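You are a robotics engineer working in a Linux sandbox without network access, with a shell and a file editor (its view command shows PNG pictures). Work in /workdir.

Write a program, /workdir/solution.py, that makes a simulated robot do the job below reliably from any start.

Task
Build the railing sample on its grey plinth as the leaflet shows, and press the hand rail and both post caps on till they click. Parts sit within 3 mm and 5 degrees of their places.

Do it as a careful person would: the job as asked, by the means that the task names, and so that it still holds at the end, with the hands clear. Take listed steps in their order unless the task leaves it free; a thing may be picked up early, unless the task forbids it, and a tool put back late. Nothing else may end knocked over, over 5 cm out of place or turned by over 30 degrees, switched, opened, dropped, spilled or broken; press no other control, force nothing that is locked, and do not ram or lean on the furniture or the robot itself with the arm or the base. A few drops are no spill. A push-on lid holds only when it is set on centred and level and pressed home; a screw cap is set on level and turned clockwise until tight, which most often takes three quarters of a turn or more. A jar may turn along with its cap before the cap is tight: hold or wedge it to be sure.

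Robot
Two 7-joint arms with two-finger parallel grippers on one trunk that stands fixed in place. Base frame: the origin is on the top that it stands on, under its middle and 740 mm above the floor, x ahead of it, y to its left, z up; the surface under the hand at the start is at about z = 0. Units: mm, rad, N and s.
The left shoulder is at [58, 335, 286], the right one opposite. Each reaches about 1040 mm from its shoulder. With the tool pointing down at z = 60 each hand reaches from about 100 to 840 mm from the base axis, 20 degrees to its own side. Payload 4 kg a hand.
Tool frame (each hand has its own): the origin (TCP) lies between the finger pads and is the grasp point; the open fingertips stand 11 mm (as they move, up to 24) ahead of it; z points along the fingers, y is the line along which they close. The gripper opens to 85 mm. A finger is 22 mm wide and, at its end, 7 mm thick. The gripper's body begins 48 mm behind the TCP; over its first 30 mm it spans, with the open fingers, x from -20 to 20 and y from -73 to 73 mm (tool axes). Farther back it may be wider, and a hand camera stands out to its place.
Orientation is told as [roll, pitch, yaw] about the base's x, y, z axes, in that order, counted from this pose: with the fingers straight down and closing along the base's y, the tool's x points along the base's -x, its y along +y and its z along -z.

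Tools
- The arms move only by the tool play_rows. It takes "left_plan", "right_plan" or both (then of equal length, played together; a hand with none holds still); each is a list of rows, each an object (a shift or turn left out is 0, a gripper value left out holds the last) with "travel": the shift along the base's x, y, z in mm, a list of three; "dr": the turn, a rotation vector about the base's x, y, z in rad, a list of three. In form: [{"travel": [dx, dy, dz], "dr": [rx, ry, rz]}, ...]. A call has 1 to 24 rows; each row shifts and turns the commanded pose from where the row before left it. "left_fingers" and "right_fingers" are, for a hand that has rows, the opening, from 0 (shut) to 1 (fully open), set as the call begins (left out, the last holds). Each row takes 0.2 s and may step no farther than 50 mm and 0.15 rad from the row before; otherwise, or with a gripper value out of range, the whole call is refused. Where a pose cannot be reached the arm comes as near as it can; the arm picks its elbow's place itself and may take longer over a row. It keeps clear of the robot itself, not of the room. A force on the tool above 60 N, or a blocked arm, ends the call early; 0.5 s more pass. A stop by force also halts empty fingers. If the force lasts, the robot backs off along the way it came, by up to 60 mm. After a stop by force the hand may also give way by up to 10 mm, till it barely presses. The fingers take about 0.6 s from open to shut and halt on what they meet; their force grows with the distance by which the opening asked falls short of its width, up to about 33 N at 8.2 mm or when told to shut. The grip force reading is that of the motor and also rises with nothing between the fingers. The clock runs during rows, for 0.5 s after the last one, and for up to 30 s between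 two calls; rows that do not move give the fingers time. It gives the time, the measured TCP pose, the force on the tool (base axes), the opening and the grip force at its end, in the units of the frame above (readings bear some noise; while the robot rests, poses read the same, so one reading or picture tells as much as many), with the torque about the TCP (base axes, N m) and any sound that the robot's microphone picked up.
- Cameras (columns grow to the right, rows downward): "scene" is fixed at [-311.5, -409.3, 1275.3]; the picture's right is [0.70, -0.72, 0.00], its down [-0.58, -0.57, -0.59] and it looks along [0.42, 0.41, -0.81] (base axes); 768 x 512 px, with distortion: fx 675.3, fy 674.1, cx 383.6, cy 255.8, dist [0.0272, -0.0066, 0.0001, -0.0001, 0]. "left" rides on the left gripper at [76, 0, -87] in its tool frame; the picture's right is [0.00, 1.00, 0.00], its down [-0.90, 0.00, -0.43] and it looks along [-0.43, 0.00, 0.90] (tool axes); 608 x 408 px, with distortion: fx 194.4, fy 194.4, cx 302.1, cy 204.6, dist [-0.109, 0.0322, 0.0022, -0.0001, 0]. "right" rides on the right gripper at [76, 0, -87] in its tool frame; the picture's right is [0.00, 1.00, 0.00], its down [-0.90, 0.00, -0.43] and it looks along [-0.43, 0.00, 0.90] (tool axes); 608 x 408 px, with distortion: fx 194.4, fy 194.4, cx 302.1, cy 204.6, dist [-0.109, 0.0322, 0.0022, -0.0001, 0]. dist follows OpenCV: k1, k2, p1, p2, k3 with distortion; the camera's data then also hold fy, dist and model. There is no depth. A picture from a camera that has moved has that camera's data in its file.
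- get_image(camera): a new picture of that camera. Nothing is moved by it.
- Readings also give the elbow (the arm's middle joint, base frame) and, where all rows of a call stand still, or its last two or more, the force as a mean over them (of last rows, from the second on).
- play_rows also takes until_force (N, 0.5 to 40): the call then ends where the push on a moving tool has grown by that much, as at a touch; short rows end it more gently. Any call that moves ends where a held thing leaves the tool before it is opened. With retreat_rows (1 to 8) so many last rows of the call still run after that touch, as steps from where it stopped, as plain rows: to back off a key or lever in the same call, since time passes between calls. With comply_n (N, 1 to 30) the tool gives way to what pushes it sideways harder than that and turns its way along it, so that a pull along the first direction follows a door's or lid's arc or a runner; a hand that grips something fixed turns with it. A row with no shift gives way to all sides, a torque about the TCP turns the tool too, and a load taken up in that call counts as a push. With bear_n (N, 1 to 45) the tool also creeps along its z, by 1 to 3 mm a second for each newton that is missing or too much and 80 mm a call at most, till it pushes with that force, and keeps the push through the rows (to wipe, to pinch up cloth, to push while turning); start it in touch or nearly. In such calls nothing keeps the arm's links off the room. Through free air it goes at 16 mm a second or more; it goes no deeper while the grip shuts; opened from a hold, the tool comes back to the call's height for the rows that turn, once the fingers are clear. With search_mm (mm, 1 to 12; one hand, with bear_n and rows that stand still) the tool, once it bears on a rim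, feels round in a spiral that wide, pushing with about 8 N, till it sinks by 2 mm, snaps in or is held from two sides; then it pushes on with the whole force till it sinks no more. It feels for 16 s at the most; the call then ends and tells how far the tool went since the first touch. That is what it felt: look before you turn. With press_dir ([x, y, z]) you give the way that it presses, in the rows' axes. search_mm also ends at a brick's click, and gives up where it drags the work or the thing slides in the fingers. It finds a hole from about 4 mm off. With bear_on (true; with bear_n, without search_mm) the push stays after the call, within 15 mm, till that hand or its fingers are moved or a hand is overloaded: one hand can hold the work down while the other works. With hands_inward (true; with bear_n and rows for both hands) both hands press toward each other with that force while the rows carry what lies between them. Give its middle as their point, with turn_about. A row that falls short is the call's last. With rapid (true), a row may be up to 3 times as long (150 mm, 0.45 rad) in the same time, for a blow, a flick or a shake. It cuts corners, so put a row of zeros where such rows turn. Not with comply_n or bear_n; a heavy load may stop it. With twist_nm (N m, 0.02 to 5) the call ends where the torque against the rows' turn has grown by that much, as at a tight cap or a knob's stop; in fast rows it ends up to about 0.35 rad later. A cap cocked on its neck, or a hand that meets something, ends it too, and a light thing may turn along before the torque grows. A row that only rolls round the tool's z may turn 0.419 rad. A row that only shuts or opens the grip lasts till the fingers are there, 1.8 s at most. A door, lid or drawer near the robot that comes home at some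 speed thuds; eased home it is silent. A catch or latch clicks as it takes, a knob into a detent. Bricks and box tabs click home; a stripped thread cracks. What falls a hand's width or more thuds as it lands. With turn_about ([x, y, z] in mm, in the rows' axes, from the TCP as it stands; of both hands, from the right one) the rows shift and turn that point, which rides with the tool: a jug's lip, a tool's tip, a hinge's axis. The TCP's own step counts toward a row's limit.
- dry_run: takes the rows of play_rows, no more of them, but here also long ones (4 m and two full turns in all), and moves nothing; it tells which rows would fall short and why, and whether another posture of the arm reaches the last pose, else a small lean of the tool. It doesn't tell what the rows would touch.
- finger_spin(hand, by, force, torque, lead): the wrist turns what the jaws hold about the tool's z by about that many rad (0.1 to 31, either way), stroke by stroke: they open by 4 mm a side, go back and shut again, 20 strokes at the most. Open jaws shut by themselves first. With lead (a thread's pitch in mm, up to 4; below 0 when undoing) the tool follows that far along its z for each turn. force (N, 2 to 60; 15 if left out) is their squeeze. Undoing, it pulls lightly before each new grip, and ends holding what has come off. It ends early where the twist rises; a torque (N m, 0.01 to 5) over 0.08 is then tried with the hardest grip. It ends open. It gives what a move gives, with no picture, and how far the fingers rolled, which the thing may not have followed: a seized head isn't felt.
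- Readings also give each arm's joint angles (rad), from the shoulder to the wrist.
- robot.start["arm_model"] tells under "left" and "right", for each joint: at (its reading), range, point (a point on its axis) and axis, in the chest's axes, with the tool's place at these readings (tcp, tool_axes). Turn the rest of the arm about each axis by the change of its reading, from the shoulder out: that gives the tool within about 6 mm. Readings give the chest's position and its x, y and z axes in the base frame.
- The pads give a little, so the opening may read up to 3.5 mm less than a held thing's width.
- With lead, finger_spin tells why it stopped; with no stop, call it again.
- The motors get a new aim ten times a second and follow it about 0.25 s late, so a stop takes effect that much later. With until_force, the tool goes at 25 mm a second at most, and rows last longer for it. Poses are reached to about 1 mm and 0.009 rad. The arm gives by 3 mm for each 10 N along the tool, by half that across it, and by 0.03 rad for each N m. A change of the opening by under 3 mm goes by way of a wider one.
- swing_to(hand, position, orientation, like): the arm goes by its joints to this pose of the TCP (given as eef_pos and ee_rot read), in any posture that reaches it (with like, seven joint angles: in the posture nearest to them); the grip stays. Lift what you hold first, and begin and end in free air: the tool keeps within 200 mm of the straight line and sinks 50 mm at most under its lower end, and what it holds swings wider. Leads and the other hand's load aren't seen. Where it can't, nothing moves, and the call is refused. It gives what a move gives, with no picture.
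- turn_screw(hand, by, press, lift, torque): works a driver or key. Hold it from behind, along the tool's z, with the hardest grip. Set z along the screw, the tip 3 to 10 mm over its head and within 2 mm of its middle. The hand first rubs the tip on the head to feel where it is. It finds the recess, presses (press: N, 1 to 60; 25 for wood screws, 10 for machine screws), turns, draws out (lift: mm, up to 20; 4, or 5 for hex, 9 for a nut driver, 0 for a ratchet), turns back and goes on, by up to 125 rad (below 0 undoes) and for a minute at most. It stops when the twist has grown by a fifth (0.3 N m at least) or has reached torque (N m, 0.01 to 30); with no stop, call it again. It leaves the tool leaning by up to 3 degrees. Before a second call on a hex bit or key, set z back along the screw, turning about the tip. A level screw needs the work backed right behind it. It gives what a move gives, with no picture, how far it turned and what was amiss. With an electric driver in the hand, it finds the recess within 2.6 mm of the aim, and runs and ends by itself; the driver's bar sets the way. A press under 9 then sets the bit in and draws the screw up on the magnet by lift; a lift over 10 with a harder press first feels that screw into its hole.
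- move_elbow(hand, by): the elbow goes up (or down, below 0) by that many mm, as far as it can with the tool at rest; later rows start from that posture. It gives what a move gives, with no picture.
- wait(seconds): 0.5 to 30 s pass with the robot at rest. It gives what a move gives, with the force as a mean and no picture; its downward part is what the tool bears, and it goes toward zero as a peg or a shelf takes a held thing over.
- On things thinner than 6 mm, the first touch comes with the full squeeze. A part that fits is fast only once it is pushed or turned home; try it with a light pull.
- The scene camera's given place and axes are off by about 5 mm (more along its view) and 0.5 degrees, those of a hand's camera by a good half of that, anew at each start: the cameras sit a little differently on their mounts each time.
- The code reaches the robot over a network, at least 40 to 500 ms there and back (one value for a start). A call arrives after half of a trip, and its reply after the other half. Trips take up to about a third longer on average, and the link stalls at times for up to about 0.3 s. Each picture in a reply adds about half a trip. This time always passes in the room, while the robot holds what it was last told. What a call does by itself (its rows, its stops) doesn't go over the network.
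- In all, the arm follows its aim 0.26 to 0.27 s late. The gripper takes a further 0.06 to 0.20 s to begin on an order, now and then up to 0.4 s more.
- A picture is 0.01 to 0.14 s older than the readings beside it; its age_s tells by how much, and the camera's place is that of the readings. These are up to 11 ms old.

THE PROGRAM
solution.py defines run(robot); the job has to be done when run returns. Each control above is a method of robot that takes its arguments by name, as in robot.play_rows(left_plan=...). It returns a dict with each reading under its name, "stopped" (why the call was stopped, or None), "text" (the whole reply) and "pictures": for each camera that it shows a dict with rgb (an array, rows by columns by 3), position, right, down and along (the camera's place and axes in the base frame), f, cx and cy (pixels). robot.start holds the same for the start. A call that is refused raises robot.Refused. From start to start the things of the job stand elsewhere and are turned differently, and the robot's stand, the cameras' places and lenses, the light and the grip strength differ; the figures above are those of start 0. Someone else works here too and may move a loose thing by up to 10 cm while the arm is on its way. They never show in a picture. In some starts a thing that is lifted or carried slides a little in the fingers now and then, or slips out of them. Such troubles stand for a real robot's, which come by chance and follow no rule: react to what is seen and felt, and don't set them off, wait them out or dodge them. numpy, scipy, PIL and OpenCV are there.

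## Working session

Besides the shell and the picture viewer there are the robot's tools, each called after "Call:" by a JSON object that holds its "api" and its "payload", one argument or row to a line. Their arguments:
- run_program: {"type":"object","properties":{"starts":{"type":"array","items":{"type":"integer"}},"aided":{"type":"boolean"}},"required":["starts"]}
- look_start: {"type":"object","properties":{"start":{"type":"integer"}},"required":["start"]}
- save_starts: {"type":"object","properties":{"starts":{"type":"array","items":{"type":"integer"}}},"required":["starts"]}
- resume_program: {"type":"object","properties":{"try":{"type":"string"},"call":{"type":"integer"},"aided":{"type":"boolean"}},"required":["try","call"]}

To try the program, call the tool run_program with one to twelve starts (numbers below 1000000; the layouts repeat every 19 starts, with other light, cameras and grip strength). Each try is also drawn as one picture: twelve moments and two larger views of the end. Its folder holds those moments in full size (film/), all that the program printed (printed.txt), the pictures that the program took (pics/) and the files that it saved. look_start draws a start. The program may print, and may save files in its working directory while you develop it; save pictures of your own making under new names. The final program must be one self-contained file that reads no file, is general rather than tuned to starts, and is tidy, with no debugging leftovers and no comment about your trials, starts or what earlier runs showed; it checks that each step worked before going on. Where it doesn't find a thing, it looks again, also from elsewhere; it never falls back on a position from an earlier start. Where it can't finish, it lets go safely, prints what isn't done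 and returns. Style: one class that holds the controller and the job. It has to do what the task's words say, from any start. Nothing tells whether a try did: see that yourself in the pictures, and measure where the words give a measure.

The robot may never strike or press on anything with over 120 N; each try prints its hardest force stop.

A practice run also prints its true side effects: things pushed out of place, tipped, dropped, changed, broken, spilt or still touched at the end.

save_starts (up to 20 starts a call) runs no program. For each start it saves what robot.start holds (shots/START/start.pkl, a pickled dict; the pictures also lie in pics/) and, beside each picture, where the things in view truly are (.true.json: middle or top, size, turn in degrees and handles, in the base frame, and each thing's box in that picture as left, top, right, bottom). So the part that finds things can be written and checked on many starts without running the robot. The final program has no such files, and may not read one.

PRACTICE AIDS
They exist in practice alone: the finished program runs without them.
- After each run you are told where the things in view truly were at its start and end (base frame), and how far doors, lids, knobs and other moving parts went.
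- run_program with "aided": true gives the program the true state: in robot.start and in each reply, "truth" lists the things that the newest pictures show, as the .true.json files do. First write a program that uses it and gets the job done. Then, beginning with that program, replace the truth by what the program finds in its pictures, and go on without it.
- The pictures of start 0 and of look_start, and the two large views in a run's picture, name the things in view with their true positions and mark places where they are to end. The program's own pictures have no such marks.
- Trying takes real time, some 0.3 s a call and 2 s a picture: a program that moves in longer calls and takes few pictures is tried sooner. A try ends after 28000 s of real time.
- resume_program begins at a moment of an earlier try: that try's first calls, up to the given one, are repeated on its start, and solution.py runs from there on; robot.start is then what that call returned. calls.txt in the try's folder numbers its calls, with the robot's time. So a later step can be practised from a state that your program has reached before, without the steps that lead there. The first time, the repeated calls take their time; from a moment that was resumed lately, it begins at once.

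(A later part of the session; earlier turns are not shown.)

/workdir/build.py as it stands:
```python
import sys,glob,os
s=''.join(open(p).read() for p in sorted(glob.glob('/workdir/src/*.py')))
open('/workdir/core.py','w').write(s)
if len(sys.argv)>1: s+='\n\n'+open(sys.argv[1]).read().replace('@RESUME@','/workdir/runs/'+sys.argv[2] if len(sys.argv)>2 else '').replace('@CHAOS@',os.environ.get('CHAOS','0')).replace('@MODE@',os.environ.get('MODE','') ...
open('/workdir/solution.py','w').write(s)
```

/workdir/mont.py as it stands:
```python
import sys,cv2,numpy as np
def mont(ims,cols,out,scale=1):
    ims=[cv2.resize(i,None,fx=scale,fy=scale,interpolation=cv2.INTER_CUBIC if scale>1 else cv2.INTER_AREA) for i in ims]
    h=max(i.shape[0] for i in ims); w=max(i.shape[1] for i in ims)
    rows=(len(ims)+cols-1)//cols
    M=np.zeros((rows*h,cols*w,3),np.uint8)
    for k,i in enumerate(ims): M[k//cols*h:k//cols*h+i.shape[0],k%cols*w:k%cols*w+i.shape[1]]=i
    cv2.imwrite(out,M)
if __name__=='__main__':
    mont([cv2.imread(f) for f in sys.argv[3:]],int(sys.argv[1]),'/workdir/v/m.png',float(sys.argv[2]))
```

```bash
cd /workdir; for s in 116 120 125; do echo == $s; grep -E "PICK|DROP|TROUBLE|FOUND|LOOK|DRAG|HANDOVER|SETDOWN|PLAN|SLID|INPLACE|INSERT|SITS|heard" runs/034_start$s/log.txt | cut -c1-170; done; tail -12 runs/034_start116/log.txt | cut -c1-200
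```

```text
== 116
PICK #25 hand rail left (376.8 463.4 -0.0) pitch 0.0 open 58 58 to (400.0 0.0 380.0) cost 2.3 cpu 25
INPLACE #35 hand rail None (380.0 22.9 465.3)(72.4 -67.2 -72.4)
HANDOVER #36 left (400.0 0.0 380.0)
TROUBLE #47 the hand rail had to be turned over at (400.0 -5.4 436.5)
TROUBLE #48 in recovery there is no room to put the hand rail down
SETDOWN #123 hand rail (630.0 -320.0 21.2) (0.0 0.0 -1.0)
SLID #127 hand rail still -1.00 True (0.0 -0.0 10.2)(-0.0 -0.0 -0.0)
== 120
PICK #25 hand rail left (364.8 888.8 -0.0) pitch 0.0 open 58 58 to (400.0 0.0 380.0) cost 1.8 cpu 24
INPLACE #36 hand rail None (380.0 35.4 889.9)(-79.8 -61.5 80.0)
HANDOVER #37 left (400.0 0.0 380.0)
TROUBLE #50 the hand rail had to be turned over at (399.0 -4.4 437.3)
SETDOWN #51 hand rail (210.0 -20.0 21.2) (0.0 -0.0 -1.0)
SLID #57 hand rail still -1.00 True (0.0 -0.1 21.3)(-0.0 -0.0 -0.1)
LOOK #63 [[207.0, -16.0]]
FOUND [('hand rail', '(212.0 -19.8 8.9)', '(0.0 -0.0 -1.0)')]
PICK #71 sleeve left (528.8 423.8 0.0) pitch 0.0 open 60 60 to (386.5 619.1 32.0) cost 1.0 cpu 29
INSERT #91 sleeve True (-0.9 0.8 0.3)(0.1 0.0 -0.1) clicked False
SITS #94 sleeve (-0.8 0.6 0.5)(-0.1 0.1 -0.4) True
PICK #94 sleeve left (547.7 182.9 0.0) pitch 0.0 open 60 60 to (386.7 319.6 31.8) cost 0.7 cpu 30
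INSERT #115 sleeve True (0.2 -0.9 0.1)(-0.1 -0.1 -0.2) clicked False
SITS #118 sleeve (0.3 -0.4 0.3)(-0.1 -0.1 -0.4) True
PICK #118 top rail left (396.2 791.5 -0.0) pitch 0.0 open 44 44 to (386.7 470.2 167.8) cost 0.5 cpu 30
INSERT #142 top rail True (0.2 -0.1 0.0)(-0.0 -0.7 -0.0) clicked False
SITS #145 top rail (1.0 0.2 0.9)(0.2 -0.1 -0.1) True
PICK #145 hand rail right (212.0 -19.8 21.2) pitch 3.14 open 58 58 to (400.0 0.0 380.0) cost 2.6 cpu 31
INPLACE #154 hand rail None (358.8 188.0 -16.0)(-69.4 69.6 -69.0)
HANDOVER #155 right (400.0 0.0 380.0)
TROUBLE #166 the hand rail had to be turned over at (400.2 29.2 435.1)
SETDOWN #166 hand rail (210.0 -20.0 0.0) (0.0 0.0 1.0)
SLID #172 hand rail still -1.00 True (0.2 -0.1 -2.9)(0.0 -0.1 -0.2)
LOOK #178 [[210.0, -20.0]]
FOUND [('hand rail', '(211.9 -19.0 12.3)', '(0.0 0.0 1.0)')]
PICK #186 hand rail left (211.9 -19.0 0.0) pitch 0.0 open 58 58 to (385.6 469.8 175.4) cost 0.7 cpu 37
INPLACE #193 hand rail False (-489.1 177.0 -175.2)(-0.1 0.1 -90.5)
DROP hand rail 24.0 (386.9 469.3 201.1)
TROUBLE #208 test drop at (387.0 469.2 229.2)
LOOK #209 [[387.0, 469.0]]
FOUND [('hand rail', '(386.4 471.1 186.1)', '(0.1 -0.0 1.0)')]
PICK #233 hand rail left (385.3 471.1 173.9) pitch 0.0 open 58 58 to (386.7 470.2 175.7) cost 1.0 cpu 81
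  #239 618s  l fingers=0 > (388.4 471.3 201.4) F(0.2 -0.1 -0.4) w 43.2  heard: snap
INPLACE #241 hand rail True (0.6 0.4 -2.0)(5.1 -0.0 -0.3)
PICK #244 light left (210.6 224.2 -0.0) pitch -0.2 open 60 60 to (387.5 320.6 209.6) cost 3.3 cpu 82
INSERT #263 light True (0.9 -0.6 0.8)(0.1 0.1 -0.4) clicked False
SITS #266 light (0.0 0.3 -0.5)(-0.3 0.2 0.1) True
PICK #266 light left (267.8 396.4 -0.0) pitch -0.6 open 60 60 to (387.1 620.3 209.7) cost 5.6 cpu 83
INSERT #283 light True (-0.4 1.3 0.5)(0.0 0.1 -0.1) clicked False
SITS #286 light (-0.5 0.2 0.3)(0.5 -0.1 0.8) True
PICK #286 cap left (136.7 620.9 -0.0) pitch 0.2 open 70 70 to (387.2 620.9 243.0) cost 1.6 cpu 85
INPLACE #294 cap False (-2.0 -250.9 -243.0)(-0.0 0.2 4.6)
DROP cap 17.3 (388.0 620.2 259.2)
TROUBLE #303 test drop at (390.7 620.4 283.7)
LOOK #304 [[388.0, 620.0]]
FOUND [('cap', '(386.7 621.2 260.5)', '(-0.0 0.0 1.0)')]
PICK #312 cap left (386.7 621.1 245.2) pitch 0.0 open 70 70 to (387.9 620.9 242.8) cost 0.1 cpu 95
  #321 772s  l uf=12 d=(-0.3 0.5 -14.3) > (387.1 621.2 267.1) F(0.1 -0.1 1.2) w 53.9 TOUCH heard: snap
INPLACE #321 cap True (-0.2 -0.5 1.0)(-0.0 -0.1 0.2)
PICK #324 cap left (201.8 505.3 -0.0) pitch -0.2 open 70 70 to (387.6 320.1 243.2) cost 2.6 cpu 96
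INPLACE #332 cap False (184.9 186.1 -243.2)(-0.0 -0.1 55.3)
DROP cap 13.5 (387.0 320.1 255.6)
TROUBLE #339 test drop at (390.3 320.1 281.8)
LOOK #340 [[387.0, 320.0]]
FOUND [('cap', '(387.6 320.7 260.3)', '(0.0 0.0 1.0)')]
PICK #348 cap left (387.6 320.6 245.0) pitch 0.0 open 70 70 to (387.3 320.1 243.0) cost 0.1 cpu 108
  #356 846s  l uf=12 d=(-0.8 -0.3 -13.8) > (386.5 320.5 267.5) F(0.4 -0.3 0.8) w 53.8 TOUCH heard: snap
INPLACE #356 cap True (0.3 0.1 1.0)(0.0 0.2 -1.7)
== 125
PICK #25 hand rail left (365.4 458.9 -0.0) pitch 0.0 open 58 58 to (400.0 0.0 380.0) cost 2.5 cpu 25
INPLACE #34 hand rail None (380.0 34.4 459.7)(69.0 -69.5 -69.0)
HANDOVER #35 left (400.0 0.0 380.0)
TROUBLE #47 the hand rail had to be turned over at (401.4 -5.4 437.0)
SETDOWN #48 hand rail (570.0 40.0 21.2) (0.0 0.0 -1.0)
SLID #52 hand rail still -1.00 True (-0.0 -0.0 18.3)(0.0 -0.0 0.0)
LOOK #58 [[571.0, 36.0]]
FOUND [('hand rail', '(571.4 40.8 12.3)', '(-0.0 0.0 1.0)')]
PICK #66 sleeve right (489.0 -58.6 0.0) pitch 0.0 open 60 60 to (386.8 -80.3 32.0) cost 0.3 cpu 34
INSERT #82 sleeve True (-0.1 0.9 0.2)(0.1 -0.0 0.1) clicked False
SITS #85 sleeve (0.0 0.3 0.2)(-0.1 -0.2 -0.1) True
PICK #85 sleeve left (231.7 54.5 0.0) pitch 0.0 open 60 60 to (386.3 220.4 31.6) cost 1.4 cpu 35
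SLID #99 sleeve still 0.67 True (0.1 0.0 -0.6)(0.1 0.3 -0.1)
INSERT #106 sleeve True (0.7 1.0 -0.2)(0.1 -0.2 -0.1) clicked False
SITS #109 sleeve (0.3 0.9 0.7)(0.0 0.1 0.0) True
PICK #109 top rail left (402.6 388.2 0.0) pitch 0.0 open 44 44 to (386.2 70.0 167.7) cost 1.2 cpu 36
INSERT #161 top rail True (-0.2 -0.7 0.1)(-0.4 0.0 0.0) clicked False
SITS #164 top rail (0.1 -0.0 0.3)(0.2 -0.5 -0.2) True
PICK #164 hand rail left (571.4 40.8 -0.0) pitch 0.0 open 58 58 to (386.4 69.9 175.5) cost 0.3 cpu 37
INPLACE #172 hand rail False (-27.1 -183.5 -175.7)(0.1 -0.0 44.9)
DROP hand rail 16.2 (386.8 69.8 203.3)
TROUBLE #184 test drop at (386.8 70.0 231.1)
LOOK #185 [[387.0, 70.0]]
TROUBLE #231 in recovery not to be found: hand rail
LOOK #232 [[387.0, 70.0]]
FOUND [('hand rail', '(386.2 65.7 217.0)', '(-0.0 0.1 1.0)')]
PICK #242 hand rail right (386.3 64.0 204.9) pitch 0.0 open 58 58 to (386.1 69.4 176.0) cost 0.6 cpu 146
INPLACE #251 hand rail False (-6.0 -0.6 28.9)(-0.4 8.4 -0.3)
SLID #263 hand rail still 0.32 True (-0.0 0.1 0.2)(-0.1 -4.5 -0.1)
TROUBLE #264 the hand rail has slid in the fingers at (386.0 70.9 256.2)
SETDOWN #264 hand rail (270.0 40.0 0.0) (0.0 0.0 1.0)
LOOK #272 [[270.0, 40.0]]
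FOUND [('hand rail', '(269.7 43.5 8.9)', '(0.0 0.0 -1.0)')]
PICK #280 hand rail right (269.7 43.5 21.2) pitch 3.14 open 58 58 to (400.0 0.0 380.0) cost 1.1 cpu 160
INPLACE #287 hand rail None (358.8 127.1 43.6)(127.1 0.7 127.1)
HANDOVER #288 right (400.0 0.0 380.0)
TROUBLE #299 the hand rail had to be turned over at (399.9 28.6 436.6)
SETDOWN #299 hand rail (510.0 40.0 0.0) (0.0 0.0 1.0)
SLID #303 hand rail still -1.00 True (0.0 -0.0 -4.2)(0.0 -0.0 0.1)
LOOK #309 [[511.0, 40.0]]
FOUND [('hand rail', '(511.5 40.4 12.3)', '(0.0 0.0 1.0)')]
PICK #317 hand rail left (511.5 40.4 0.0) pitch 0.2 open 58 58 to (386.4 69.9 176.1) cost 1.4 cpu 176
INPLACE #324 hand rail False (-29.5 -124.1 -176.1)(-0.1 0.0 0.0)
  #336 845s  l uf=12 d=(-0.1 0.2 -13.0) > (386.5 72.8 205.2) F(0.1 0.2 0.0) w 42.2 TOUCH heard: snap
INSERT #336 hand rail True (-0.3 -0.0 -0.1)(-0.1 0.0 0.2) clicked True
SITS #339 hand rail (0.2 0.2 -3.2)(0.3 0.2 0.2) True
PICK #339 light left (578.5 -124.5 -0.0) pitch 0.0 open 60 60 to (386.3 -80.2 209.7) cost 0.8 cpu 177
INSERT #353 light True (0.4 -0.4 0.1)(0.2 0.0 -0.1) clicked False
SITS #356 light (0.4 0.3 1.2)(0.4 -0.8 -0.2) True
PICK #356 light left (98.5 26.5 -0.0) pitch 0.4 open 60 60 to (386.7 219.8 209.8) cost 3.0 cpu 178
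INSERT #375 light True (-0.2 -0.0 0.6)(-0.1 0.0 -0.0) clicked False
SITS #378 light (-0.8 -0.7 1.2)(-0.9 -0.1 -0.1) True
PICK #378 cap left (168.6 238.4 0.0) pitch -0.4 open 70 70 to (385.9 218.6 243.4) cost 4.2 cpu 178
INPLACE #386 cap False (-20.5 -219.1 -242.9)(-0.3 -0.1 49.4)
DROP cap 14.3 (385.9 219.1 257.4)
TROUBLE #393 test drop at (385.9 213.8 282.9)
LOOK #394 [[386.0, 219.0]]
FOUND [('cap', '(385.6 220.1 260.7)', '(-0.0 0.0 1.0)')]
PICK #402 cap left (385.6 220.1 245.4) pitch 0.0 open 70 70 to (386.1 220.1 243.3) cost 0.2 cpu 189
  #412 998s  l uf=12 d=(0.1 -0.2 -13.6) > (386.6 219.9 268.0) F(-0.4 0.2 1.2) w 53.5 TOUCH heard: snap
INPLACE #412 cap True (0.0 0.5 0.9)(-0.1 -0.0 1.0)
DRAG #415 cap left ['(296.2 549.5 76.3)', '(296.2 549.5 36.3)', '(296.2 499.5 36.3)'] (-0.5 0.5 -0.7)
TROUBLE #422 the cap had to be drawn into the open
LOOK #423 [[289.0, 543.0]]
FOUND [('cap', '(289.8 493.9 15.3)', '(0.0 -0.0 1.0)')]
PICK #427 cap left (289.8 493.9 0.0) pitch -0.2 open 70 70 to (386.5 -80.8 243.0) cost 2.6 cpu 193
INPLACE #435 cap False (573.6 99.0 -243.3)(0.1 -0.2 134.5)
DROP cap 14.2 (386.4 -78.7 257.7)
TROUBLE #447 test drop at (383.0 -78.7 282.7)
LOOK #448 [[386.0, -79.0]]
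FOUND [('cap', '(386.7 -78.3 260.7)', '(-0.0 0.0 1.0)')]
PICK #456 cap left (386.7 -78.4 245.4) pitch 0.0 open 70 70 to (386.7 -79.1 243.1) cost 0.1 cpu 210
  #467 1122s  l uf=12 d=(0.8 0.4 -13.8) > (388.0 -79.2 267.8) F(-0.6 -0.1 0.8) w 54.1 TOUCH heard: snap
INPLACE #467 cap True (-0.4 -0.5 1.0)(0.2 0.6 -0.2)
    ~~~~~~~~~~~~~^^
  File "solution.py", line 2228, in build
    self.survey()
    ~~~~~~~~~~~^^
  File "solution.py", line 2329, in survey
    if MODE=='turn': self.upturn()
                     ~~~~~~~~~~~^^
  File "solution.py", line 2398, in upturn
    thing=self.all_of('hand rail')[0]; self.reverse=True; plan=None
          ~~~~~~~~~~~~~~~~~~~~~~~~^^^
IndexError: list index out of range
```

```bash
cd /workdir; rm -rf src_v12; cp -r src src_v12; python build.py; awk 'length>120' solution.py | wc -l; wc -l solution.py; grep -nE "open\(|pickle|CHAOS|MODE|log\(|truth|print\(" solution.py; python - <<'E'
import ast,re
src=open('/workdir/solution.py').read(); T=ast.parse(src)
defs=[n.name for n in ast.walk(T) if isinstance(n,ast.FunctionDef)]
consts=[t.id for n in T.body if isinstance(n,ast.Assign) for x in n.targets for t in ast.walk(x) if isinstance(t,ast.Name)]
print('unused',[d for d in defs+consts if len(re.findall(r'\b'+d+r'\b',src))<2 and d not in('run','__init__')])
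import builtins
names={n.id for n in ast.walk(T) if isinstance(n,ast.Name) and isinstance(n.ctx,ast.Load)}
bound={n.id for n in ast.walk(T) if isinstance(n,ast.Name) and isinstance(n.ctx,ast.Store)}|{a.arg for n in ast.walk(T) if isinstance(n,ast.arguments) for a in n.args+n.posonlyargs+n.kwonlyargs+[x for x in (n.vararg,n.kwarg) if x]}|set(defs)|{n.name for n in ast.walk(T) if isinstance(n,(ast.ClassDef,ast.ExceptHandler))}|{(a.asname or a.name) for n in ast.walk(T) if isinstance(n,(ast.Import,ast.ImportFrom)) for a in n.names}
print('undefined',names-bound-set(dir(builtins)))
E
python -c "import solution"; cp solution.py solution_v12_final.py
```

```text
0
2268 solution.py
753:    red, green, blue = np.log(colour / KIT[thing.kind][1])
2239:                print(f"Trying again: {trouble}.")
2258:            print(f"Giving up: {trouble}.")
2264:        print("Not set on: " + ", ".join(undone) + "." if undone else "The railing is built.")
unused []
undefined set()
```

Call:
{"api": "run_program", "payload": {
  "starts": [131,132,133,134,135,136,137,138,139,140]
}}

```text
start 131: the program ran to its end; ended at 1275 s after 590 calls; force stops 0; side effects: none; picture: runs/035_start131/film.png
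truly, at the start (base frame, mm): post skirt middle [502.0, 434.0, 9.0], turned 108.0 degrees; post sleeve middle [572.0, 274.0, 95.0], turned -70.0 degrees; foot block middle [482.0, 316.0, 12.0], turned 67.0 degrees; amber post light middle [161.0, 402.0, 21.0], turned 158.0 degrees; post skirt middle [191.0, 587.0, 9.0], turned -130.0 degrees; post sleeve middle [238.0, 265.0, 95.0], turned -154.0 degrees; foot block middle [215.0, 480.0, 12.0], turned 37.0 degrees; amber post light middle [77.0, 224.0, 21.0], turned 15.0 degrees; thick bottom rail middle [368.0, 715.0, 14.0], turned 1.0 degrees; silver top rail middle [403.0, 801.0, 9.0], turned -2.0 degrees; black baluster middle [214.0, 19.0, 71.0], turned -67.0 degrees; black baluster middle [247.0, 34.0, 71.0], turned -67.0 degrees; black baluster middle [280.0, 48.0, 71.0], turned -67.0 degrees; black baluster middle [314.0, 62.0, 71.0], turned -67.0 degrees; black baluster middle [347.0, 76.0, 71.0], turned -67.0 degrees; black baluster middle [380.0, 91.0, 71.0], turned -67.0 degrees
truly, at the end (base frame, mm): post skirt middle [387.0, 319.0, 37.0], turned 89.0 degrees; post sleeve middle [390.0, 613.0, 127.0], turned -90.0 degrees; foot block middle [388.0, 414.0, 40.0], turned 90.0 degrees; amber post light middle [387.0, 320.0, 231.0], turned 179.0 degrees; post skirt middle [391.0, 619.0, 37.0], turned -90.0 degrees; post sleeve middle [387.0, 326.0, 127.0], turned 89.0 degrees; foot block middle [389.0, 524.0, 40.0], turned 0.0 degrees; amber post light middle [390.0, 620.0, 231.0], turned 0.0 degrees; thick bottom rail middle [389.0, 470.0, 65.0], turned -90.0 degrees; black baluster middle [389.0, 563.0, 120.0], turned -3.0 degrees; black baluster middle [389.0, 533.0, 120.0], turned 9.0 degrees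; black baluster middle [389.0, 502.0, 120.0], turned -10.0 degrees; black baluster middle [389.0, 471.0, 120.0], turned 2.0 degrees; black baluster middle [388.0, 439.0, 120.0], turned 0.0 degrees; black baluster middle [388.0, 408.0, 120.0], turned -15.0 degrees; black baluster middle [388.0, 377.0, 120.0], turned -7.0 degrees
Trying again: the skirt has slid in the fingers.
The railing is built.

start 132: the program ran to its end; ended at 919 s after 553 calls; force stops 0; side effects: none; picture: runs/035_start132/film.png
truly, at the start (base frame, mm): post skirt middle [230.0, 183.0, 9.0], turned 144.0 degrees; post sleeve middle [642.0, -169.0, 95.0], turned -7.0 degrees; foot block middle [214.0, -15.0, 12.0], turned 58.0 degrees; amber post light middle [127.0, 17.0, 21.0], turned -44.0 degrees; post skirt middle [538.0, -97.0, 9.0], turned 174.0 degrees; post sleeve middle [532.0, 12.0, 95.0], turned 76.0 degrees; foot block middle [388.0, -205.0, 12.0], turned -105.0 degrees; amber post light middle [68.0, -140.0, 21.0], turned -15.0 degrees; thick bottom rail middle [326.0, 304.0, 14.0], turned 0.0 degrees; silver top rail middle [402.0, 369.0, 9.0], turned 6.0 degrees; black baluster middle [426.0, -323.0, 71.0], turned -82.0 degrees; black baluster middle [461.0, -318.0, 71.0], turned -82.0 degrees; black baluster middle [497.0, -313.0, 71.0], turned -82.0 degrees; black baluster middle [533.0, -308.0, 71.0], turned -82.0 degrees; black baluster middle [568.0, -303.0, 71.0], turned -82.0 degrees; black baluster middle [604.0, -298.0, 71.0], turned -82.0 degrees
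truly, at the end (base frame, mm): post skirt middle [387.0, 220.0, 37.0], turned 180.0 degrees; post sleeve middle [387.0, 214.0, 127.0], turned -90.0 degrees; foot block middle [387.0, 15.0, 40.0], turned 90.0 degrees; amber post light middle [387.0, -80.0, 231.0], turned -90.0 degrees; post skirt middle [387.0, -80.0, 37.0], turned -180.0 degrees; post sleeve middle [387.0, -73.0, 127.0], turned 90.0 degrees; foot block middle [387.0, 125.0, 40.0], turned -90.0 degrees; amber post light middle [387.0, 221.0, 231.0], turned 0.0 degrees; thick bottom rail middle [387.0, 71.0, 65.0], turned -90.0 degrees; black baluster middle [386.0, 164.0, 120.0], turned -1.0 degrees; black baluster middle [387.0, 133.0, 120.0], turned -5.0 degrees; black baluster middle [387.0, 102.0, 120.0], turned 0.0 degrees; black baluster middle [386.0, 71.0, 120.0], turned 4.0 degrees; black baluster middle [386.0, 40.0, 120.0], turned -3.0 degrees; black baluster middle [386.0, 9.0, 120.0], turned -24.0 degrees; black baluster middle [387.0, -22.0, 120.0], turned -28.0 degrees
The railing is built.

start 133: the program ran to its end; ended at 1345 s after 659 calls; force stops 0; side effects: none; picture: runs/035_start133/film.png
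truly, at the start (base frame, mm): post skirt middle [181.0, 308.0, 9.0], turned 42.0 degrees; post sleeve middle [165.0, 90.0, 95.0], turned 176.0 degrees; foot block middle [115.0, 452.0, 12.0], turned 115.0 degrees; amber post light middle [69.0, -123.0, 21.0], turned 148.0 degrees; post skirt middle [473.0, 230.0, 9.0], turned -13.0 degrees; post sleeve middle [358.0, -250.0, 95.0], turned -148.0 degrees; foot block middle [121.0, 147.0, 12.0], turned 117.0 degrees; amber post light middle [22.0, 100.0, 21.0], turned 137.0 degrees; thick bottom rail middle [329.0, 470.0, 14.0], turned 2.0 degrees; silver top rail middle [341.0, 553.0, 9.0], turned 0.0 degrees; black baluster middle [215.0, -47.0, 71.0], turned -103.0 degrees; black baluster middle [251.0, -55.0, 71.0], turned -103.0 degrees; black baluster middle [286.0, -63.0, 71.0], turned -103.0 degrees; black baluster middle [321.0, -71.0, 71.0], turned -103.0 degrees; black baluster middle [356.0, -79.0, 71.0], turned -103.0 degrees; black baluster middle [391.0, -87.0, 71.0], turned -103.0 degrees
truly, at the end (base frame, mm): post skirt middle [337.0, 370.0, 37.0], turned 0.0 degrees; post sleeve middle [337.0, 364.0, 127.0], turned -90.0 degrees; foot block middle [337.0, 276.0, 40.0], turned 90.0 degrees; amber post light middle [337.0, 70.0, 231.0], turned 90.0 degrees; post skirt middle [337.0, 71.0, 37.0], turned -90.0 degrees; post sleeve middle [337.0, 77.0, 127.0], turned 90.0 degrees; foot block middle [336.0, 166.0, 40.0], turned 90.0 degrees; amber post light middle [338.0, 371.0, 231.0], turned 90.0 degrees; thick bottom rail middle [338.0, 221.0, 65.0], turned -90.0 degrees; black baluster middle [337.0, 252.0, 120.0], turned -63.0 degrees; black baluster middle [338.0, 159.0, 120.0], turned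 -37.0 degrees; black baluster middle [338.0, 128.0, 120.0], turned -84.0 degrees; black baluster middle [338.0, 314.0, 120.0], turned -29.0 degrees; black baluster middle [338.0, 190.0, 120.0], turned -60.0 degrees; black baluster middle [338.0, 221.0, 120.0], turned -38.0 degrees; black baluster middle [338.0, 283.0, 120.0], turned -39.0 degrees
Trying again: the baluster slipped out of the fingers.
Trying again: the light slipped out of the fingers.
Trying again: the cap slipped out of the fingers.
The railing is built.

start 134: the program ran to its end; ended at 1065 s after 639 calls; force stops 0; side effects: none; picture: runs/035_start134/film.png
truly, at the start (base frame, mm): post skirt middle [157.0, 539.0, 9.0], turned -43.0 degrees; post sleeve middle [554.0, -148.0, 95.0], turned 170.0 degrees; foot block middle [574.0, 90.0, 12.0], turned 179.0 degrees; amber post light middle [516.0, -296.0, 21.0], turned 4.0 degrees; post skirt middle [219.0, -380.0, 9.0], turned 44.0 degrees; post sleeve middle [369.0, -356.0, 95.0], turned 115.0 degrees; foot block middle [228.0, -85.0, 12.0], turned 88.0 degrees; amber post light middle [532.0, -20.0, 21.0], turned -51.0 degrees; thick bottom rail middle [384.0, 366.0, 14.0], turned 0.0 degrees; silver top rail middle [404.0, 436.0, 9.0], turned -2.0 degrees; black baluster middle [205.0, -217.0, 71.0], turned -102.0 degrees; black baluster middle [241.0, -224.0, 71.0], turned -102.0 degrees; black baluster middle [276.0, -232.0, 71.0], turned -102.0 degrees; black baluster middle [311.0, -240.0, 71.0], turned -102.0 degrees; black baluster middle [346.0, -247.0, 71.0], turned -102.0 degrees; black baluster middle [381.0, -255.0, 71.0], turned -102.0 degrees
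truly, at the end (base frame, mm): post skirt middle [387.0, 269.0, 37.0], turned -90.0 degrees; post sleeve middle [387.0, 262.0, 127.0], turned -90.0 degrees; foot block middle [387.0, 175.0, 40.0], turned -179.0 degrees; amber post light middle [386.0, 270.0, 231.0], turned 0.0 degrees; post skirt middle [387.0, -31.0, 37.0], turned 0.0 degrees; post sleeve middle [387.0, -23.0, 127.0], turned 90.0 degrees; foot block middle [387.0, 65.0, 40.0], turned 90.0 degrees; amber post light middle [387.0, -31.0, 231.0], turned -90.0 degrees; thick bottom rail middle [387.0, 119.0, 65.0], turned -90.0 degrees; black baluster middle [386.0, 212.0, 120.0], turned 149.0 degrees; black baluster middle [387.0, 181.0, 120.0], turned 3.0 degrees; black baluster middle [386.0, 119.0, 120.0], turned -32.0 degrees; black baluster middle [386.0, 150.0, 120.0], turned -59.0 degrees; black baluster middle [387.0, 26.0, 120.0], turned -44.0 degrees; black baluster middle [387.0, 57.0, 120.0], turned -50.0 degrees; black baluster middle [386.0, 88.0, 120.0], turned -57.0 degrees
Trying again: the cap is not where it was.
The railing is built.

start 135: the program ran to its end; ended at 1097 s after 632 calls; force stops 0; side effects: none; picture: runs/035_start135/film.png
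truly, at the start (base frame, mm): post skirt middle [238.0, 204.0, 9.0], turned -97.0 degrees; post sleeve middle [86.0, -205.0, 95.0], turned -108.0 degrees; foot block middle [223.0, -14.0, 12.0], turned 117.0 degrees; amber post light middle [507.0, -166.0, 21.0], turned -79.0 degrees; post skirt middle [274.0, -130.0, 9.0], turned 51.0 degrees; post sleeve middle [603.0, -109.0, 95.0], turned -96.0 degrees; foot block middle [196.0, 138.0, 12.0], turned -6.0 degrees; amber post light middle [258.0, 85.0, 21.0], turned 96.0 degrees; thick bottom rail middle [392.0, 336.0, 14.0], turned 4.0 degrees; silver top rail middle [407.0, 388.0, 9.0], turned 0.0 degrees; black baluster middle [235.0, -286.0, 71.0], turned -96.0 degrees; black baluster middle [271.0, -290.0, 71.0], turned -96.0 degrees; black baluster middle [306.0, -293.0, 71.0], turned -96.0 degrees; black baluster middle [342.0, -297.0, 71.0], turned -96.0 degrees; black baluster middle [378.0, -300.0, 71.0], turned -96.0 degrees; black baluster middle [414.0, -304.0, 71.0], turned -96.0 degrees
truly, at the end (base frame, mm): post skirt middle [387.0, -80.0, 37.0], turned -180.0 degrees; post sleeve middle [388.0, -73.0, 127.0], turned 90.0 degrees; foot block middle [387.0, 125.0, 40.0], turned 180.0 degrees; amber post light middle [388.0, -79.0, 231.0], turned -90.0 degrees; post skirt middle [387.0, 220.0, 37.0], turned 90.0 degrees; post sleeve middle [387.0, 213.0, 127.0], turned -90.0 degrees; foot block middle [387.0, 15.0, 40.0], turned 90.0 degrees; amber post light middle [387.0, 220.0, 231.0], turned 90.0 degrees; thick bottom rail middle [388.0, 69.0, 65.0], turned 90.0 degrees; silver top rail middle [387.0, 70.0, 177.0], turned -90.0 degrees; black baluster middle [388.0, 131.0, 120.0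], turned -27.0 degrees; black baluster middle [388.0, 100.0, 120.0], turned -11.0 degrees; black baluster middle [387.0, 162.0, 120.0], turned 34.0 degrees; black baluster middle [387.0, 69.0, 120.0], turned -50.0 degrees; black baluster middle [388.0, 7.0, 120.0], turned -47.0 degrees; black baluster middle [388.0, 38.0, 120.0], turned -57.0 degrees
Trying again: the bottom rail slipped out of the fingers.
Trying again: the hand rail has slid in the fingers.
The railing is built.

start 136: the program ran to its end; ended at 978 s after 590 calls; force stops 0; side effects: none; picture: runs/035_start136/film.png
truly, at the start (base frame, mm): post skirt middle [204.0, 81.0, 9.0], turned 168.0 degrees; post sleeve middle [522.0, -61.0, 95.0], turned -23.0 degrees; foot block middle [127.0, 107.0, 12.0], turned 95.0 degrees; amber post light middle [254.0, -171.0, 21.0], turned -118.0 degrees; post skirt middle [144.0, -85.0, 9.0], turned -163.0 degrees; post sleeve middle [616.0, -198.0, 95.0], turned -4.0 degrees; foot block middle [221.0, 246.0, 12.0], turned 97.0 degrees; amber post light middle [253.0, -2.0, 21.0], turned 163.0 degrees; thick bottom rail middle [403.0, 360.0, 14.0], turned 5.0 degrees; silver top rail middle [406.0, 419.0, 9.0], turned 1.0 degrees; black baluster middle [255.0, -275.0, 71.0], turned -100.0 degrees; black baluster middle [290.0, -282.0, 71.0], turned -100.0 degrees; black baluster middle [326.0, -288.0, 71.0], turned -100.0 degrees; black baluster middle [361.0, -294.0, 71.0], turned -100.0 degrees; black baluster middle [396.0, -301.0, 71.0], turned -100.0 degrees; black baluster middle [432.0, -307.0, 71.0], turned -100.0 degrees
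truly, at the end (base frame, mm): post skirt middle [387.0, 270.0, 37.0], turned 180.0 degrees; post sleeve middle [386.0, 263.0, 127.0], turned -90.0 degrees; foot block middle [387.0, 65.0, 40.0], turned 91.0 degrees; amber post light middle [387.0, 270.0, 231.0], turned -90.0 degrees; post skirt middle [388.0, -29.0, 37.0], turned -90.0 degrees; post sleeve middle [387.0, -23.0, 127.0], turned 90.0 degrees; amber post light middle [387.0, -29.0, 231.0], turned -180.0 degrees; thick bottom rail middle [386.0, 120.0, 65.0], turned -90.0 degrees; black baluster middle [386.0, 213.0, 120.0], turned 24.0 degrees; black baluster middle [386.0, 182.0, 120.0], turned 11.0 degrees; black baluster middle [386.0, 151.0, 120.0], turned 0.0 degrees; black baluster middle [387.0, 27.0, 120.0], turned -27.0 degrees; black baluster middle [386.0, 120.0, 120.0], turned -3.0 degrees; black baluster middle [386.0, 58.0, 120.0], turned -31.0 degrees; black baluster middle [386.0, 89.0, 120.0], turned -39.0 degrees; post cap middle [387.0, -29.0, 257.0], turned 1.0 degrees
The railing is built.

start 137: the program ran to its end; ended at 1220 s after 611 calls; force stops 0; side effects: none; picture: runs/035_start137/film.png
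truly, at the start (base frame, mm): post skirt middle [259.0, 147.0, 9.0], turned -142.0 degrees; post sleeve middle [512.0, 134.0, 95.0], turned 123.0 degrees; foot block middle [151.0, 313.0, 12.0], turned -94.0 degrees; amber post light middle [138.0, -13.0, 21.0], turned 34.0 degrees; post skirt middle [134.0, -124.0, 9.0], turned -151.0 degrees; post sleeve middle [479.0, -109.0, 95.0], turned -66.0 degrees; foot block middle [506.0, 296.0, 12.0], turned 153.0 degrees; amber post light middle [263.0, -51.0, 21.0], turned 46.0 degrees; thick bottom rail middle [388.0, 442.0, 14.0], turned -1.0 degrees; silver top rail middle [407.0, 488.0, 9.0], turned 0.0 degrees; black baluster middle [282.0, -203.0, 71.0], turned -91.0 degrees; black baluster middle [318.0, -204.0, 71.0], turned -91.0 degrees; black baluster middle [354.0, -204.0, 71.0], turned -91.0 degrees; black baluster middle [390.0, -205.0, 71.0], turned -91.0 degrees; black baluster middle [426.0, -206.0, 71.0], turned -91.0 degrees; black baluster middle [462.0, -207.0, 71.0], turned -91.0 degrees
truly, at the end (base frame, mm): post skirt middle [387.0, 20.0, 37.0], turned -180.0 degrees; post sleeve middle [387.0, 27.0, 127.0], turned 90.0 degrees; foot block middle [388.0, 225.0, 40.0], turned 180.0 degrees; amber post light middle [388.0, 320.0, 231.0], turned 90.0 degrees; post skirt middle [388.0, 320.0, 37.0], turned -90.0 degrees; post sleeve middle [388.0, 313.0, 127.0], turned -90.0 degrees; foot block middle [388.0, 115.0, 40.0], turned 90.0 degrees; amber post light middle [388.0, 19.0, 231.0], turned 90.0 degrees; thick bottom rail middle [388.0, 169.0, 65.0], turned -90.0 degrees; black baluster middle [388.0, 262.0, 120.0], turned -113.0 degrees; black baluster middle [388.0, 169.0, 120.0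], turned -29.0 degrees; black baluster middle [388.0, 76.0, 120.0], turned -37.0 degrees; black baluster middle [388.0, 107.0, 120.0], turned -32.0 degrees; black baluster middle [388.0, 138.0, 120.0], turned -32.0 degrees; black baluster middle [388.0, 200.0, 120.0], turned 5.0 degrees; black baluster middle [388.0, 231.0, 120.0], turned -67.0 degrees
Trying again: the cap is not where it was.
The railing is built.

start 138: the program ran to its end; ended at 1221 s after 687 calls; force stops 0; side effects: none; picture: runs/035_start138/film.png
truly, at the start (base frame, mm): post skirt middle [265.0, -5.0, 9.0], turned 130.0 degrees; post sleeve middle [650.0, 52.0, 95.0], turned -4.0 degrees; foot block middle [159.0, 117.0, 12.0], turned -28.0 degrees; amber post light middle [577.0, -49.0, 21.0], turned 170.0 degrees; post skirt middle [115.0, -218.0, 9.0], turned -172.0 degrees; post sleeve middle [482.0, -179.0, 95.0], turned 11.0 degrees; foot block middle [496.0, 167.0, 12.0], turned -139.0 degrees; amber post light middle [247.0, 80.0, 21.0], turned -11.0 degrees; thick bottom rail middle [376.0, 308.0, 14.0], turned -2.0 degrees; silver top rail middle [382.0, 361.0, 9.0], turned -1.0 degrees; black baluster middle [235.0, -338.0, 71.0], turned -103.0 degrees; black baluster middle [270.0, -346.0, 71.0], turned -103.0 degrees; black baluster middle [306.0, -354.0, 71.0], turned -103.0 degrees; black baluster middle [341.0, -361.0, 71.0], turned -103.0 degrees; black baluster middle [376.0, -369.0, 71.0], turned -103.0 degrees; black baluster middle [411.0, -377.0, 71.0], turned -103.0 degrees
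truly, at the end (base frame, mm): 
Trying again: the block slipped out of the fingers.
Trying again: the sleeve slipped out of the fingers.
Trying again: the baluster slipped out of the fingers.
The railing is built.

start 139: the program ran to its end; ended at 1128 s after 628 calls; force stops 0; side effects: none; picture: runs/035_start139/film.png
truly, at the start (base frame, mm): post skirt middle [161.0, 331.0, 9.0], turned -115.0 degrees; post sleeve middle [541.0, 185.0, 95.0], turned 163.0 degrees; foot block middle [92.0, 476.0, 12.0], turned 57.0 degrees; amber post light middle [210.0, 225.0, 21.0], turned 56.0 degrees; post skirt middle [147.0, 107.0, 9.0], turned -137.0 degrees; post sleeve middle [522.0, 421.0, 95.0], turned -160.0 degrees; foot block middle [228.0, 136.0, 12.0], turned -92.0 degrees; amber post light middle [268.0, 397.0, 21.0], turned -155.0 degrees; thick bottom rail middle [335.0, 717.0, 14.0], turned 6.0 degrees; silver top rail middle [396.0, 792.0, 9.0], turned -1.0 degrees; black baluster middle [406.0, 100.0, 71.0], turned -100.0 degrees; black baluster middle [441.0, 93.0, 71.0], turned -100.0 degrees; black baluster middle [477.0, 87.0, 71.0], turned -100.0 degrees; black baluster middle [512.0, 80.0, 71.0], turned -100.0 degrees; black baluster middle [548.0, 74.0, 71.0], turned -100.0 degrees; black baluster middle [583.0, 68.0, 71.0], turned -100.0 degrees
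truly, at the end (base frame, mm): post skirt middle [390.0, 619.0, 37.0], turned -90.0 degrees; post sleeve middle [387.0, 326.0, 127.0], turned 90.0 degrees; amber post light middle [387.0, 319.0, 231.0], turned 90.0 degrees; post skirt middle [387.0, 319.0, 37.0], turned 180.0 degrees; post sleeve middle [389.0, 613.0, 127.0], turned -90.0 degrees; foot block middle [388.0, 414.0, 40.0], turned -1.0 degrees; amber post light middle [389.0, 620.0, 231.0], turned -90.0 degrees; thick bottom rail middle [388.0, 469.0, 65.0], turned -90.0 degrees; black baluster middle [389.0, 561.0, 120.0], turned -32.0 degrees; black baluster middle [388.0, 407.0, 120.0], turned -33.0 degrees; black baluster middle [388.0, 469.0, 120.0], turned -28.0 degrees; black baluster middle [388.0, 438.0, 120.0], turned -40.0 degrees; black baluster middle [387.0, 375.0, 120.0], turned -32.0 degrees; black baluster middle [388.0, 500.0, 120.0], turned -41.0 degrees; black baluster middle [389.0, 530.0, 120.0], turned -28.0 degrees; post cap middle [389.0, 620.0, 257.0], turned 180.0 degrees
The railing is built.

start 140: the program ran to its end; ended at 1026 s after 556 calls; force stops 0; side effects: none; picture: runs/035_start140/film.png
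truly, at the start (base frame, mm): post skirt middle [258.0, 113.0, 9.0], turned -80.0 degrees; post sleeve middle [607.0, -251.0, 95.0], turned 164.0 degrees; foot block middle [517.0, -133.0, 12.0], turned -71.0 degrees; amber post light middle [241.0, -70.0, 21.0], turned 180.0 degrees; post skirt middle [503.0, -22.0, 9.0], turned -21.0 degrees; post sleeve middle [635.0, -392.0, 95.0], turned -21.0 degrees; foot block middle [256.0, -225.0, 12.0], turned -118.0 degrees; amber post light middle [186.0, -215.0, 21.0], turned -168.0 degrees; thick bottom rail middle [383.0, 220.0, 14.0], turned 8.0 degrees; silver top rail middle [390.0, 323.0, 9.0], turned 0.0 degrees; black baluster middle [267.0, -379.0, 71.0], turned -88.0 degrees; black baluster middle [303.0, -377.0, 71.0], turned -88.0 degrees; black baluster middle [339.0, -376.0, 71.0], turned -88.0 degrees; black baluster middle [375.0, -374.0, 71.0], turned -88.0 degrees; black baluster middle [411.0, -373.0, 71.0], turned -88.0 degrees; black baluster middle [447.0, -371.0, 71.0], turned -88.0 degrees
truly, at the end (base frame, mm): post skirt middle [386.0, -180.0, 37.0], turned -180.0 degrees; post sleeve middle [387.0, 114.0, 127.0], turned -90.0 degrees; foot block middle [387.0, -85.0, 40.0], turned -90.0 degrees; amber post light middle [388.0, 121.0, 231.0], turned 180.0 degrees; post skirt middle [387.0, 120.0, 37.0], turned 0.0 degrees; post sleeve middle [387.0, -173.0, 127.0], turned 90.0 degrees; foot block middle [386.0, 26.0, 40.0], turned 180.0 degrees; amber post light middle [388.0, -180.0, 231.0], turned -180.0 degrees; thick bottom rail middle [388.0, -29.0, 65.0], turned -90.0 degrees; black baluster middle [388.0, 64.0, 120.0], turned -4.0 degrees; black baluster middle [388.0, 33.0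, 120.0], turned 12.0 degrees; black baluster middle [388.0, 2.0, 120.0], turned 6.0 degrees; black baluster middle [388.0, -29.0, 120.0], turned -25.0 degrees; black baluster middle [388.0, -60.0, 120.0], turned -13.0 degrees; black baluster middle [388.0, -91.0, 120.0], turned -46.0 degrees; black baluster middle [388.0, -122.0, 120.0], turned -32.0 degrees
The railing is built.
```

```bash
cd /workdir; ls runs/035_start138 runs/035_start138/film; ls runs/035_start138/pics | tail -6; tail -8 runs/035_start138/calls.txt | cut -c1-220; for s in $(seq 131 140); do echo $s $(grep -ci "snap" runs/035_start$s/calls.txt); done
```

```text
runs/035_start138:
calls.txt
film
film.png
pics
printed.txt
solution.py

runs/035_start138/film:
00_0s.png
01_51s.png
02_106s.png
03_155s.png
04_196s.png
05_276s.png
06_372s.png
07_517s.png
08_647s.png
09_893s.png
10_1049s.png
11_1221s.png
717_left.json
717_left.png
727_left.json
727_left.png
735_left.json
735_left.png
680 1207.4 s play_rows
681 1209.6 s play_rows
682 1210.9 s play_rows
683 1212.7 s play_rows
684 1212.8 s get_image
685 1215.2 s play_rows
686 1218.3 s swing_to
687 1221.3 s swing_to
131 0
132 0
133 0
134 0
135 0
136 0
137 0
138 0
139 0
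140 0
```

View /workdir/runs/035_start138/film.png

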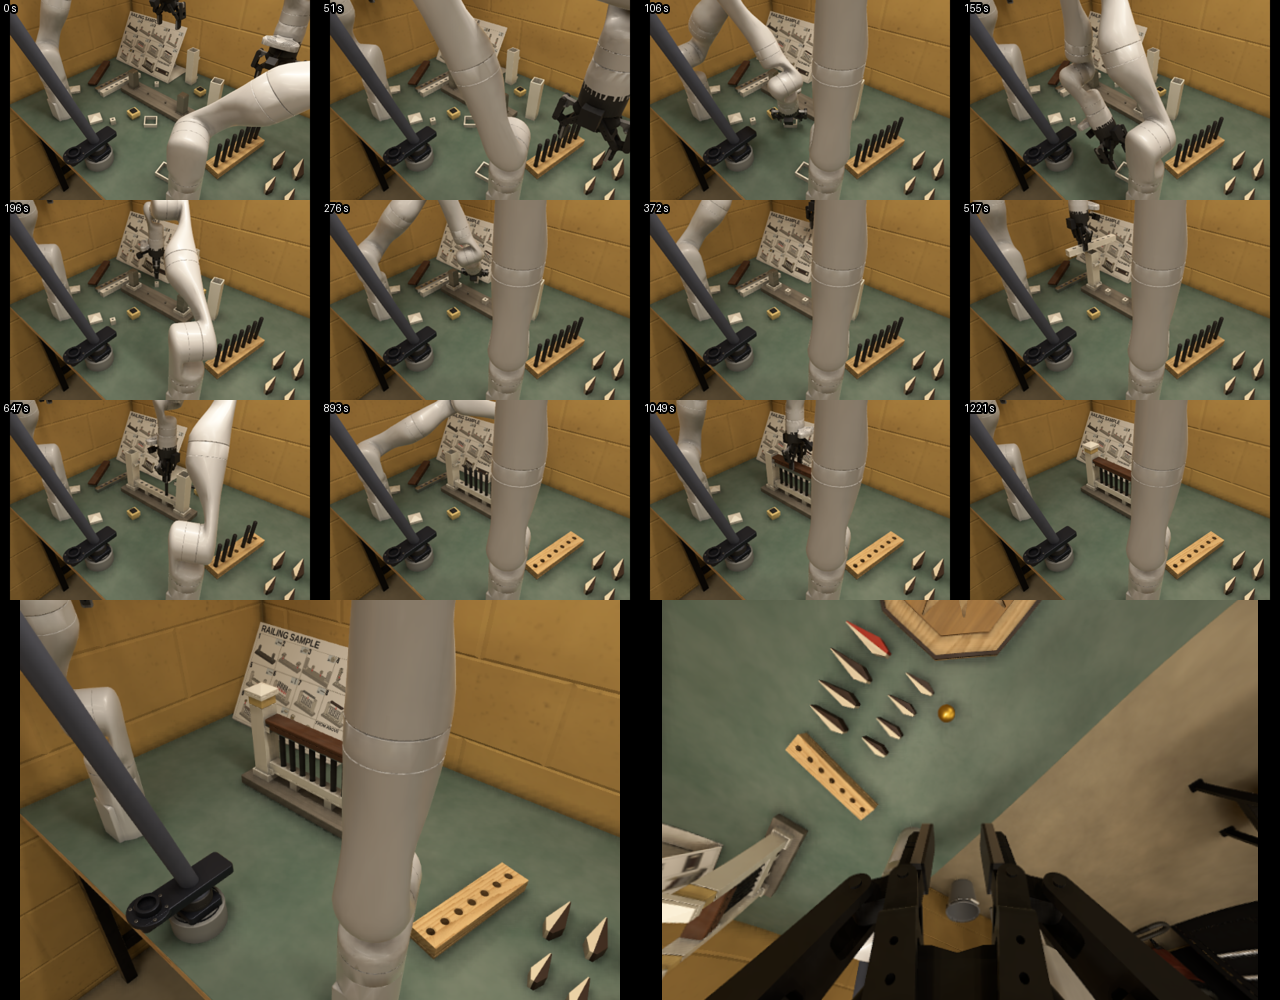

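```bash
cd /workdir; python - <<'E'
import cv2,glob,numpy as np,os
from mont import mont
L=[];E=[]
for s in range(131,141):
    p=sorted(glob.glob(f'runs/035_start{s}/pics/*.png'),key=lambda f:int(os.path.basename(f).split('_')[0]))[-1]
    im=cv2.imread(p); cv2.putText(im,str(s),(5,25),0,0.9,(0,255,255),2); L.append(im)
    f=sorted(glob.glob(f'runs/035_start{s}/film/*.png'))[-1]; im=cv2.imread(f); cv2.putText(im,str(s),(5,30),0,1.1,(0,255,255),2); E.append(im)
mont(L,3,'chk_last.png',0.95); mont(E,3,'chk_end.png',0.8)
E
```

```text
(no output)
```

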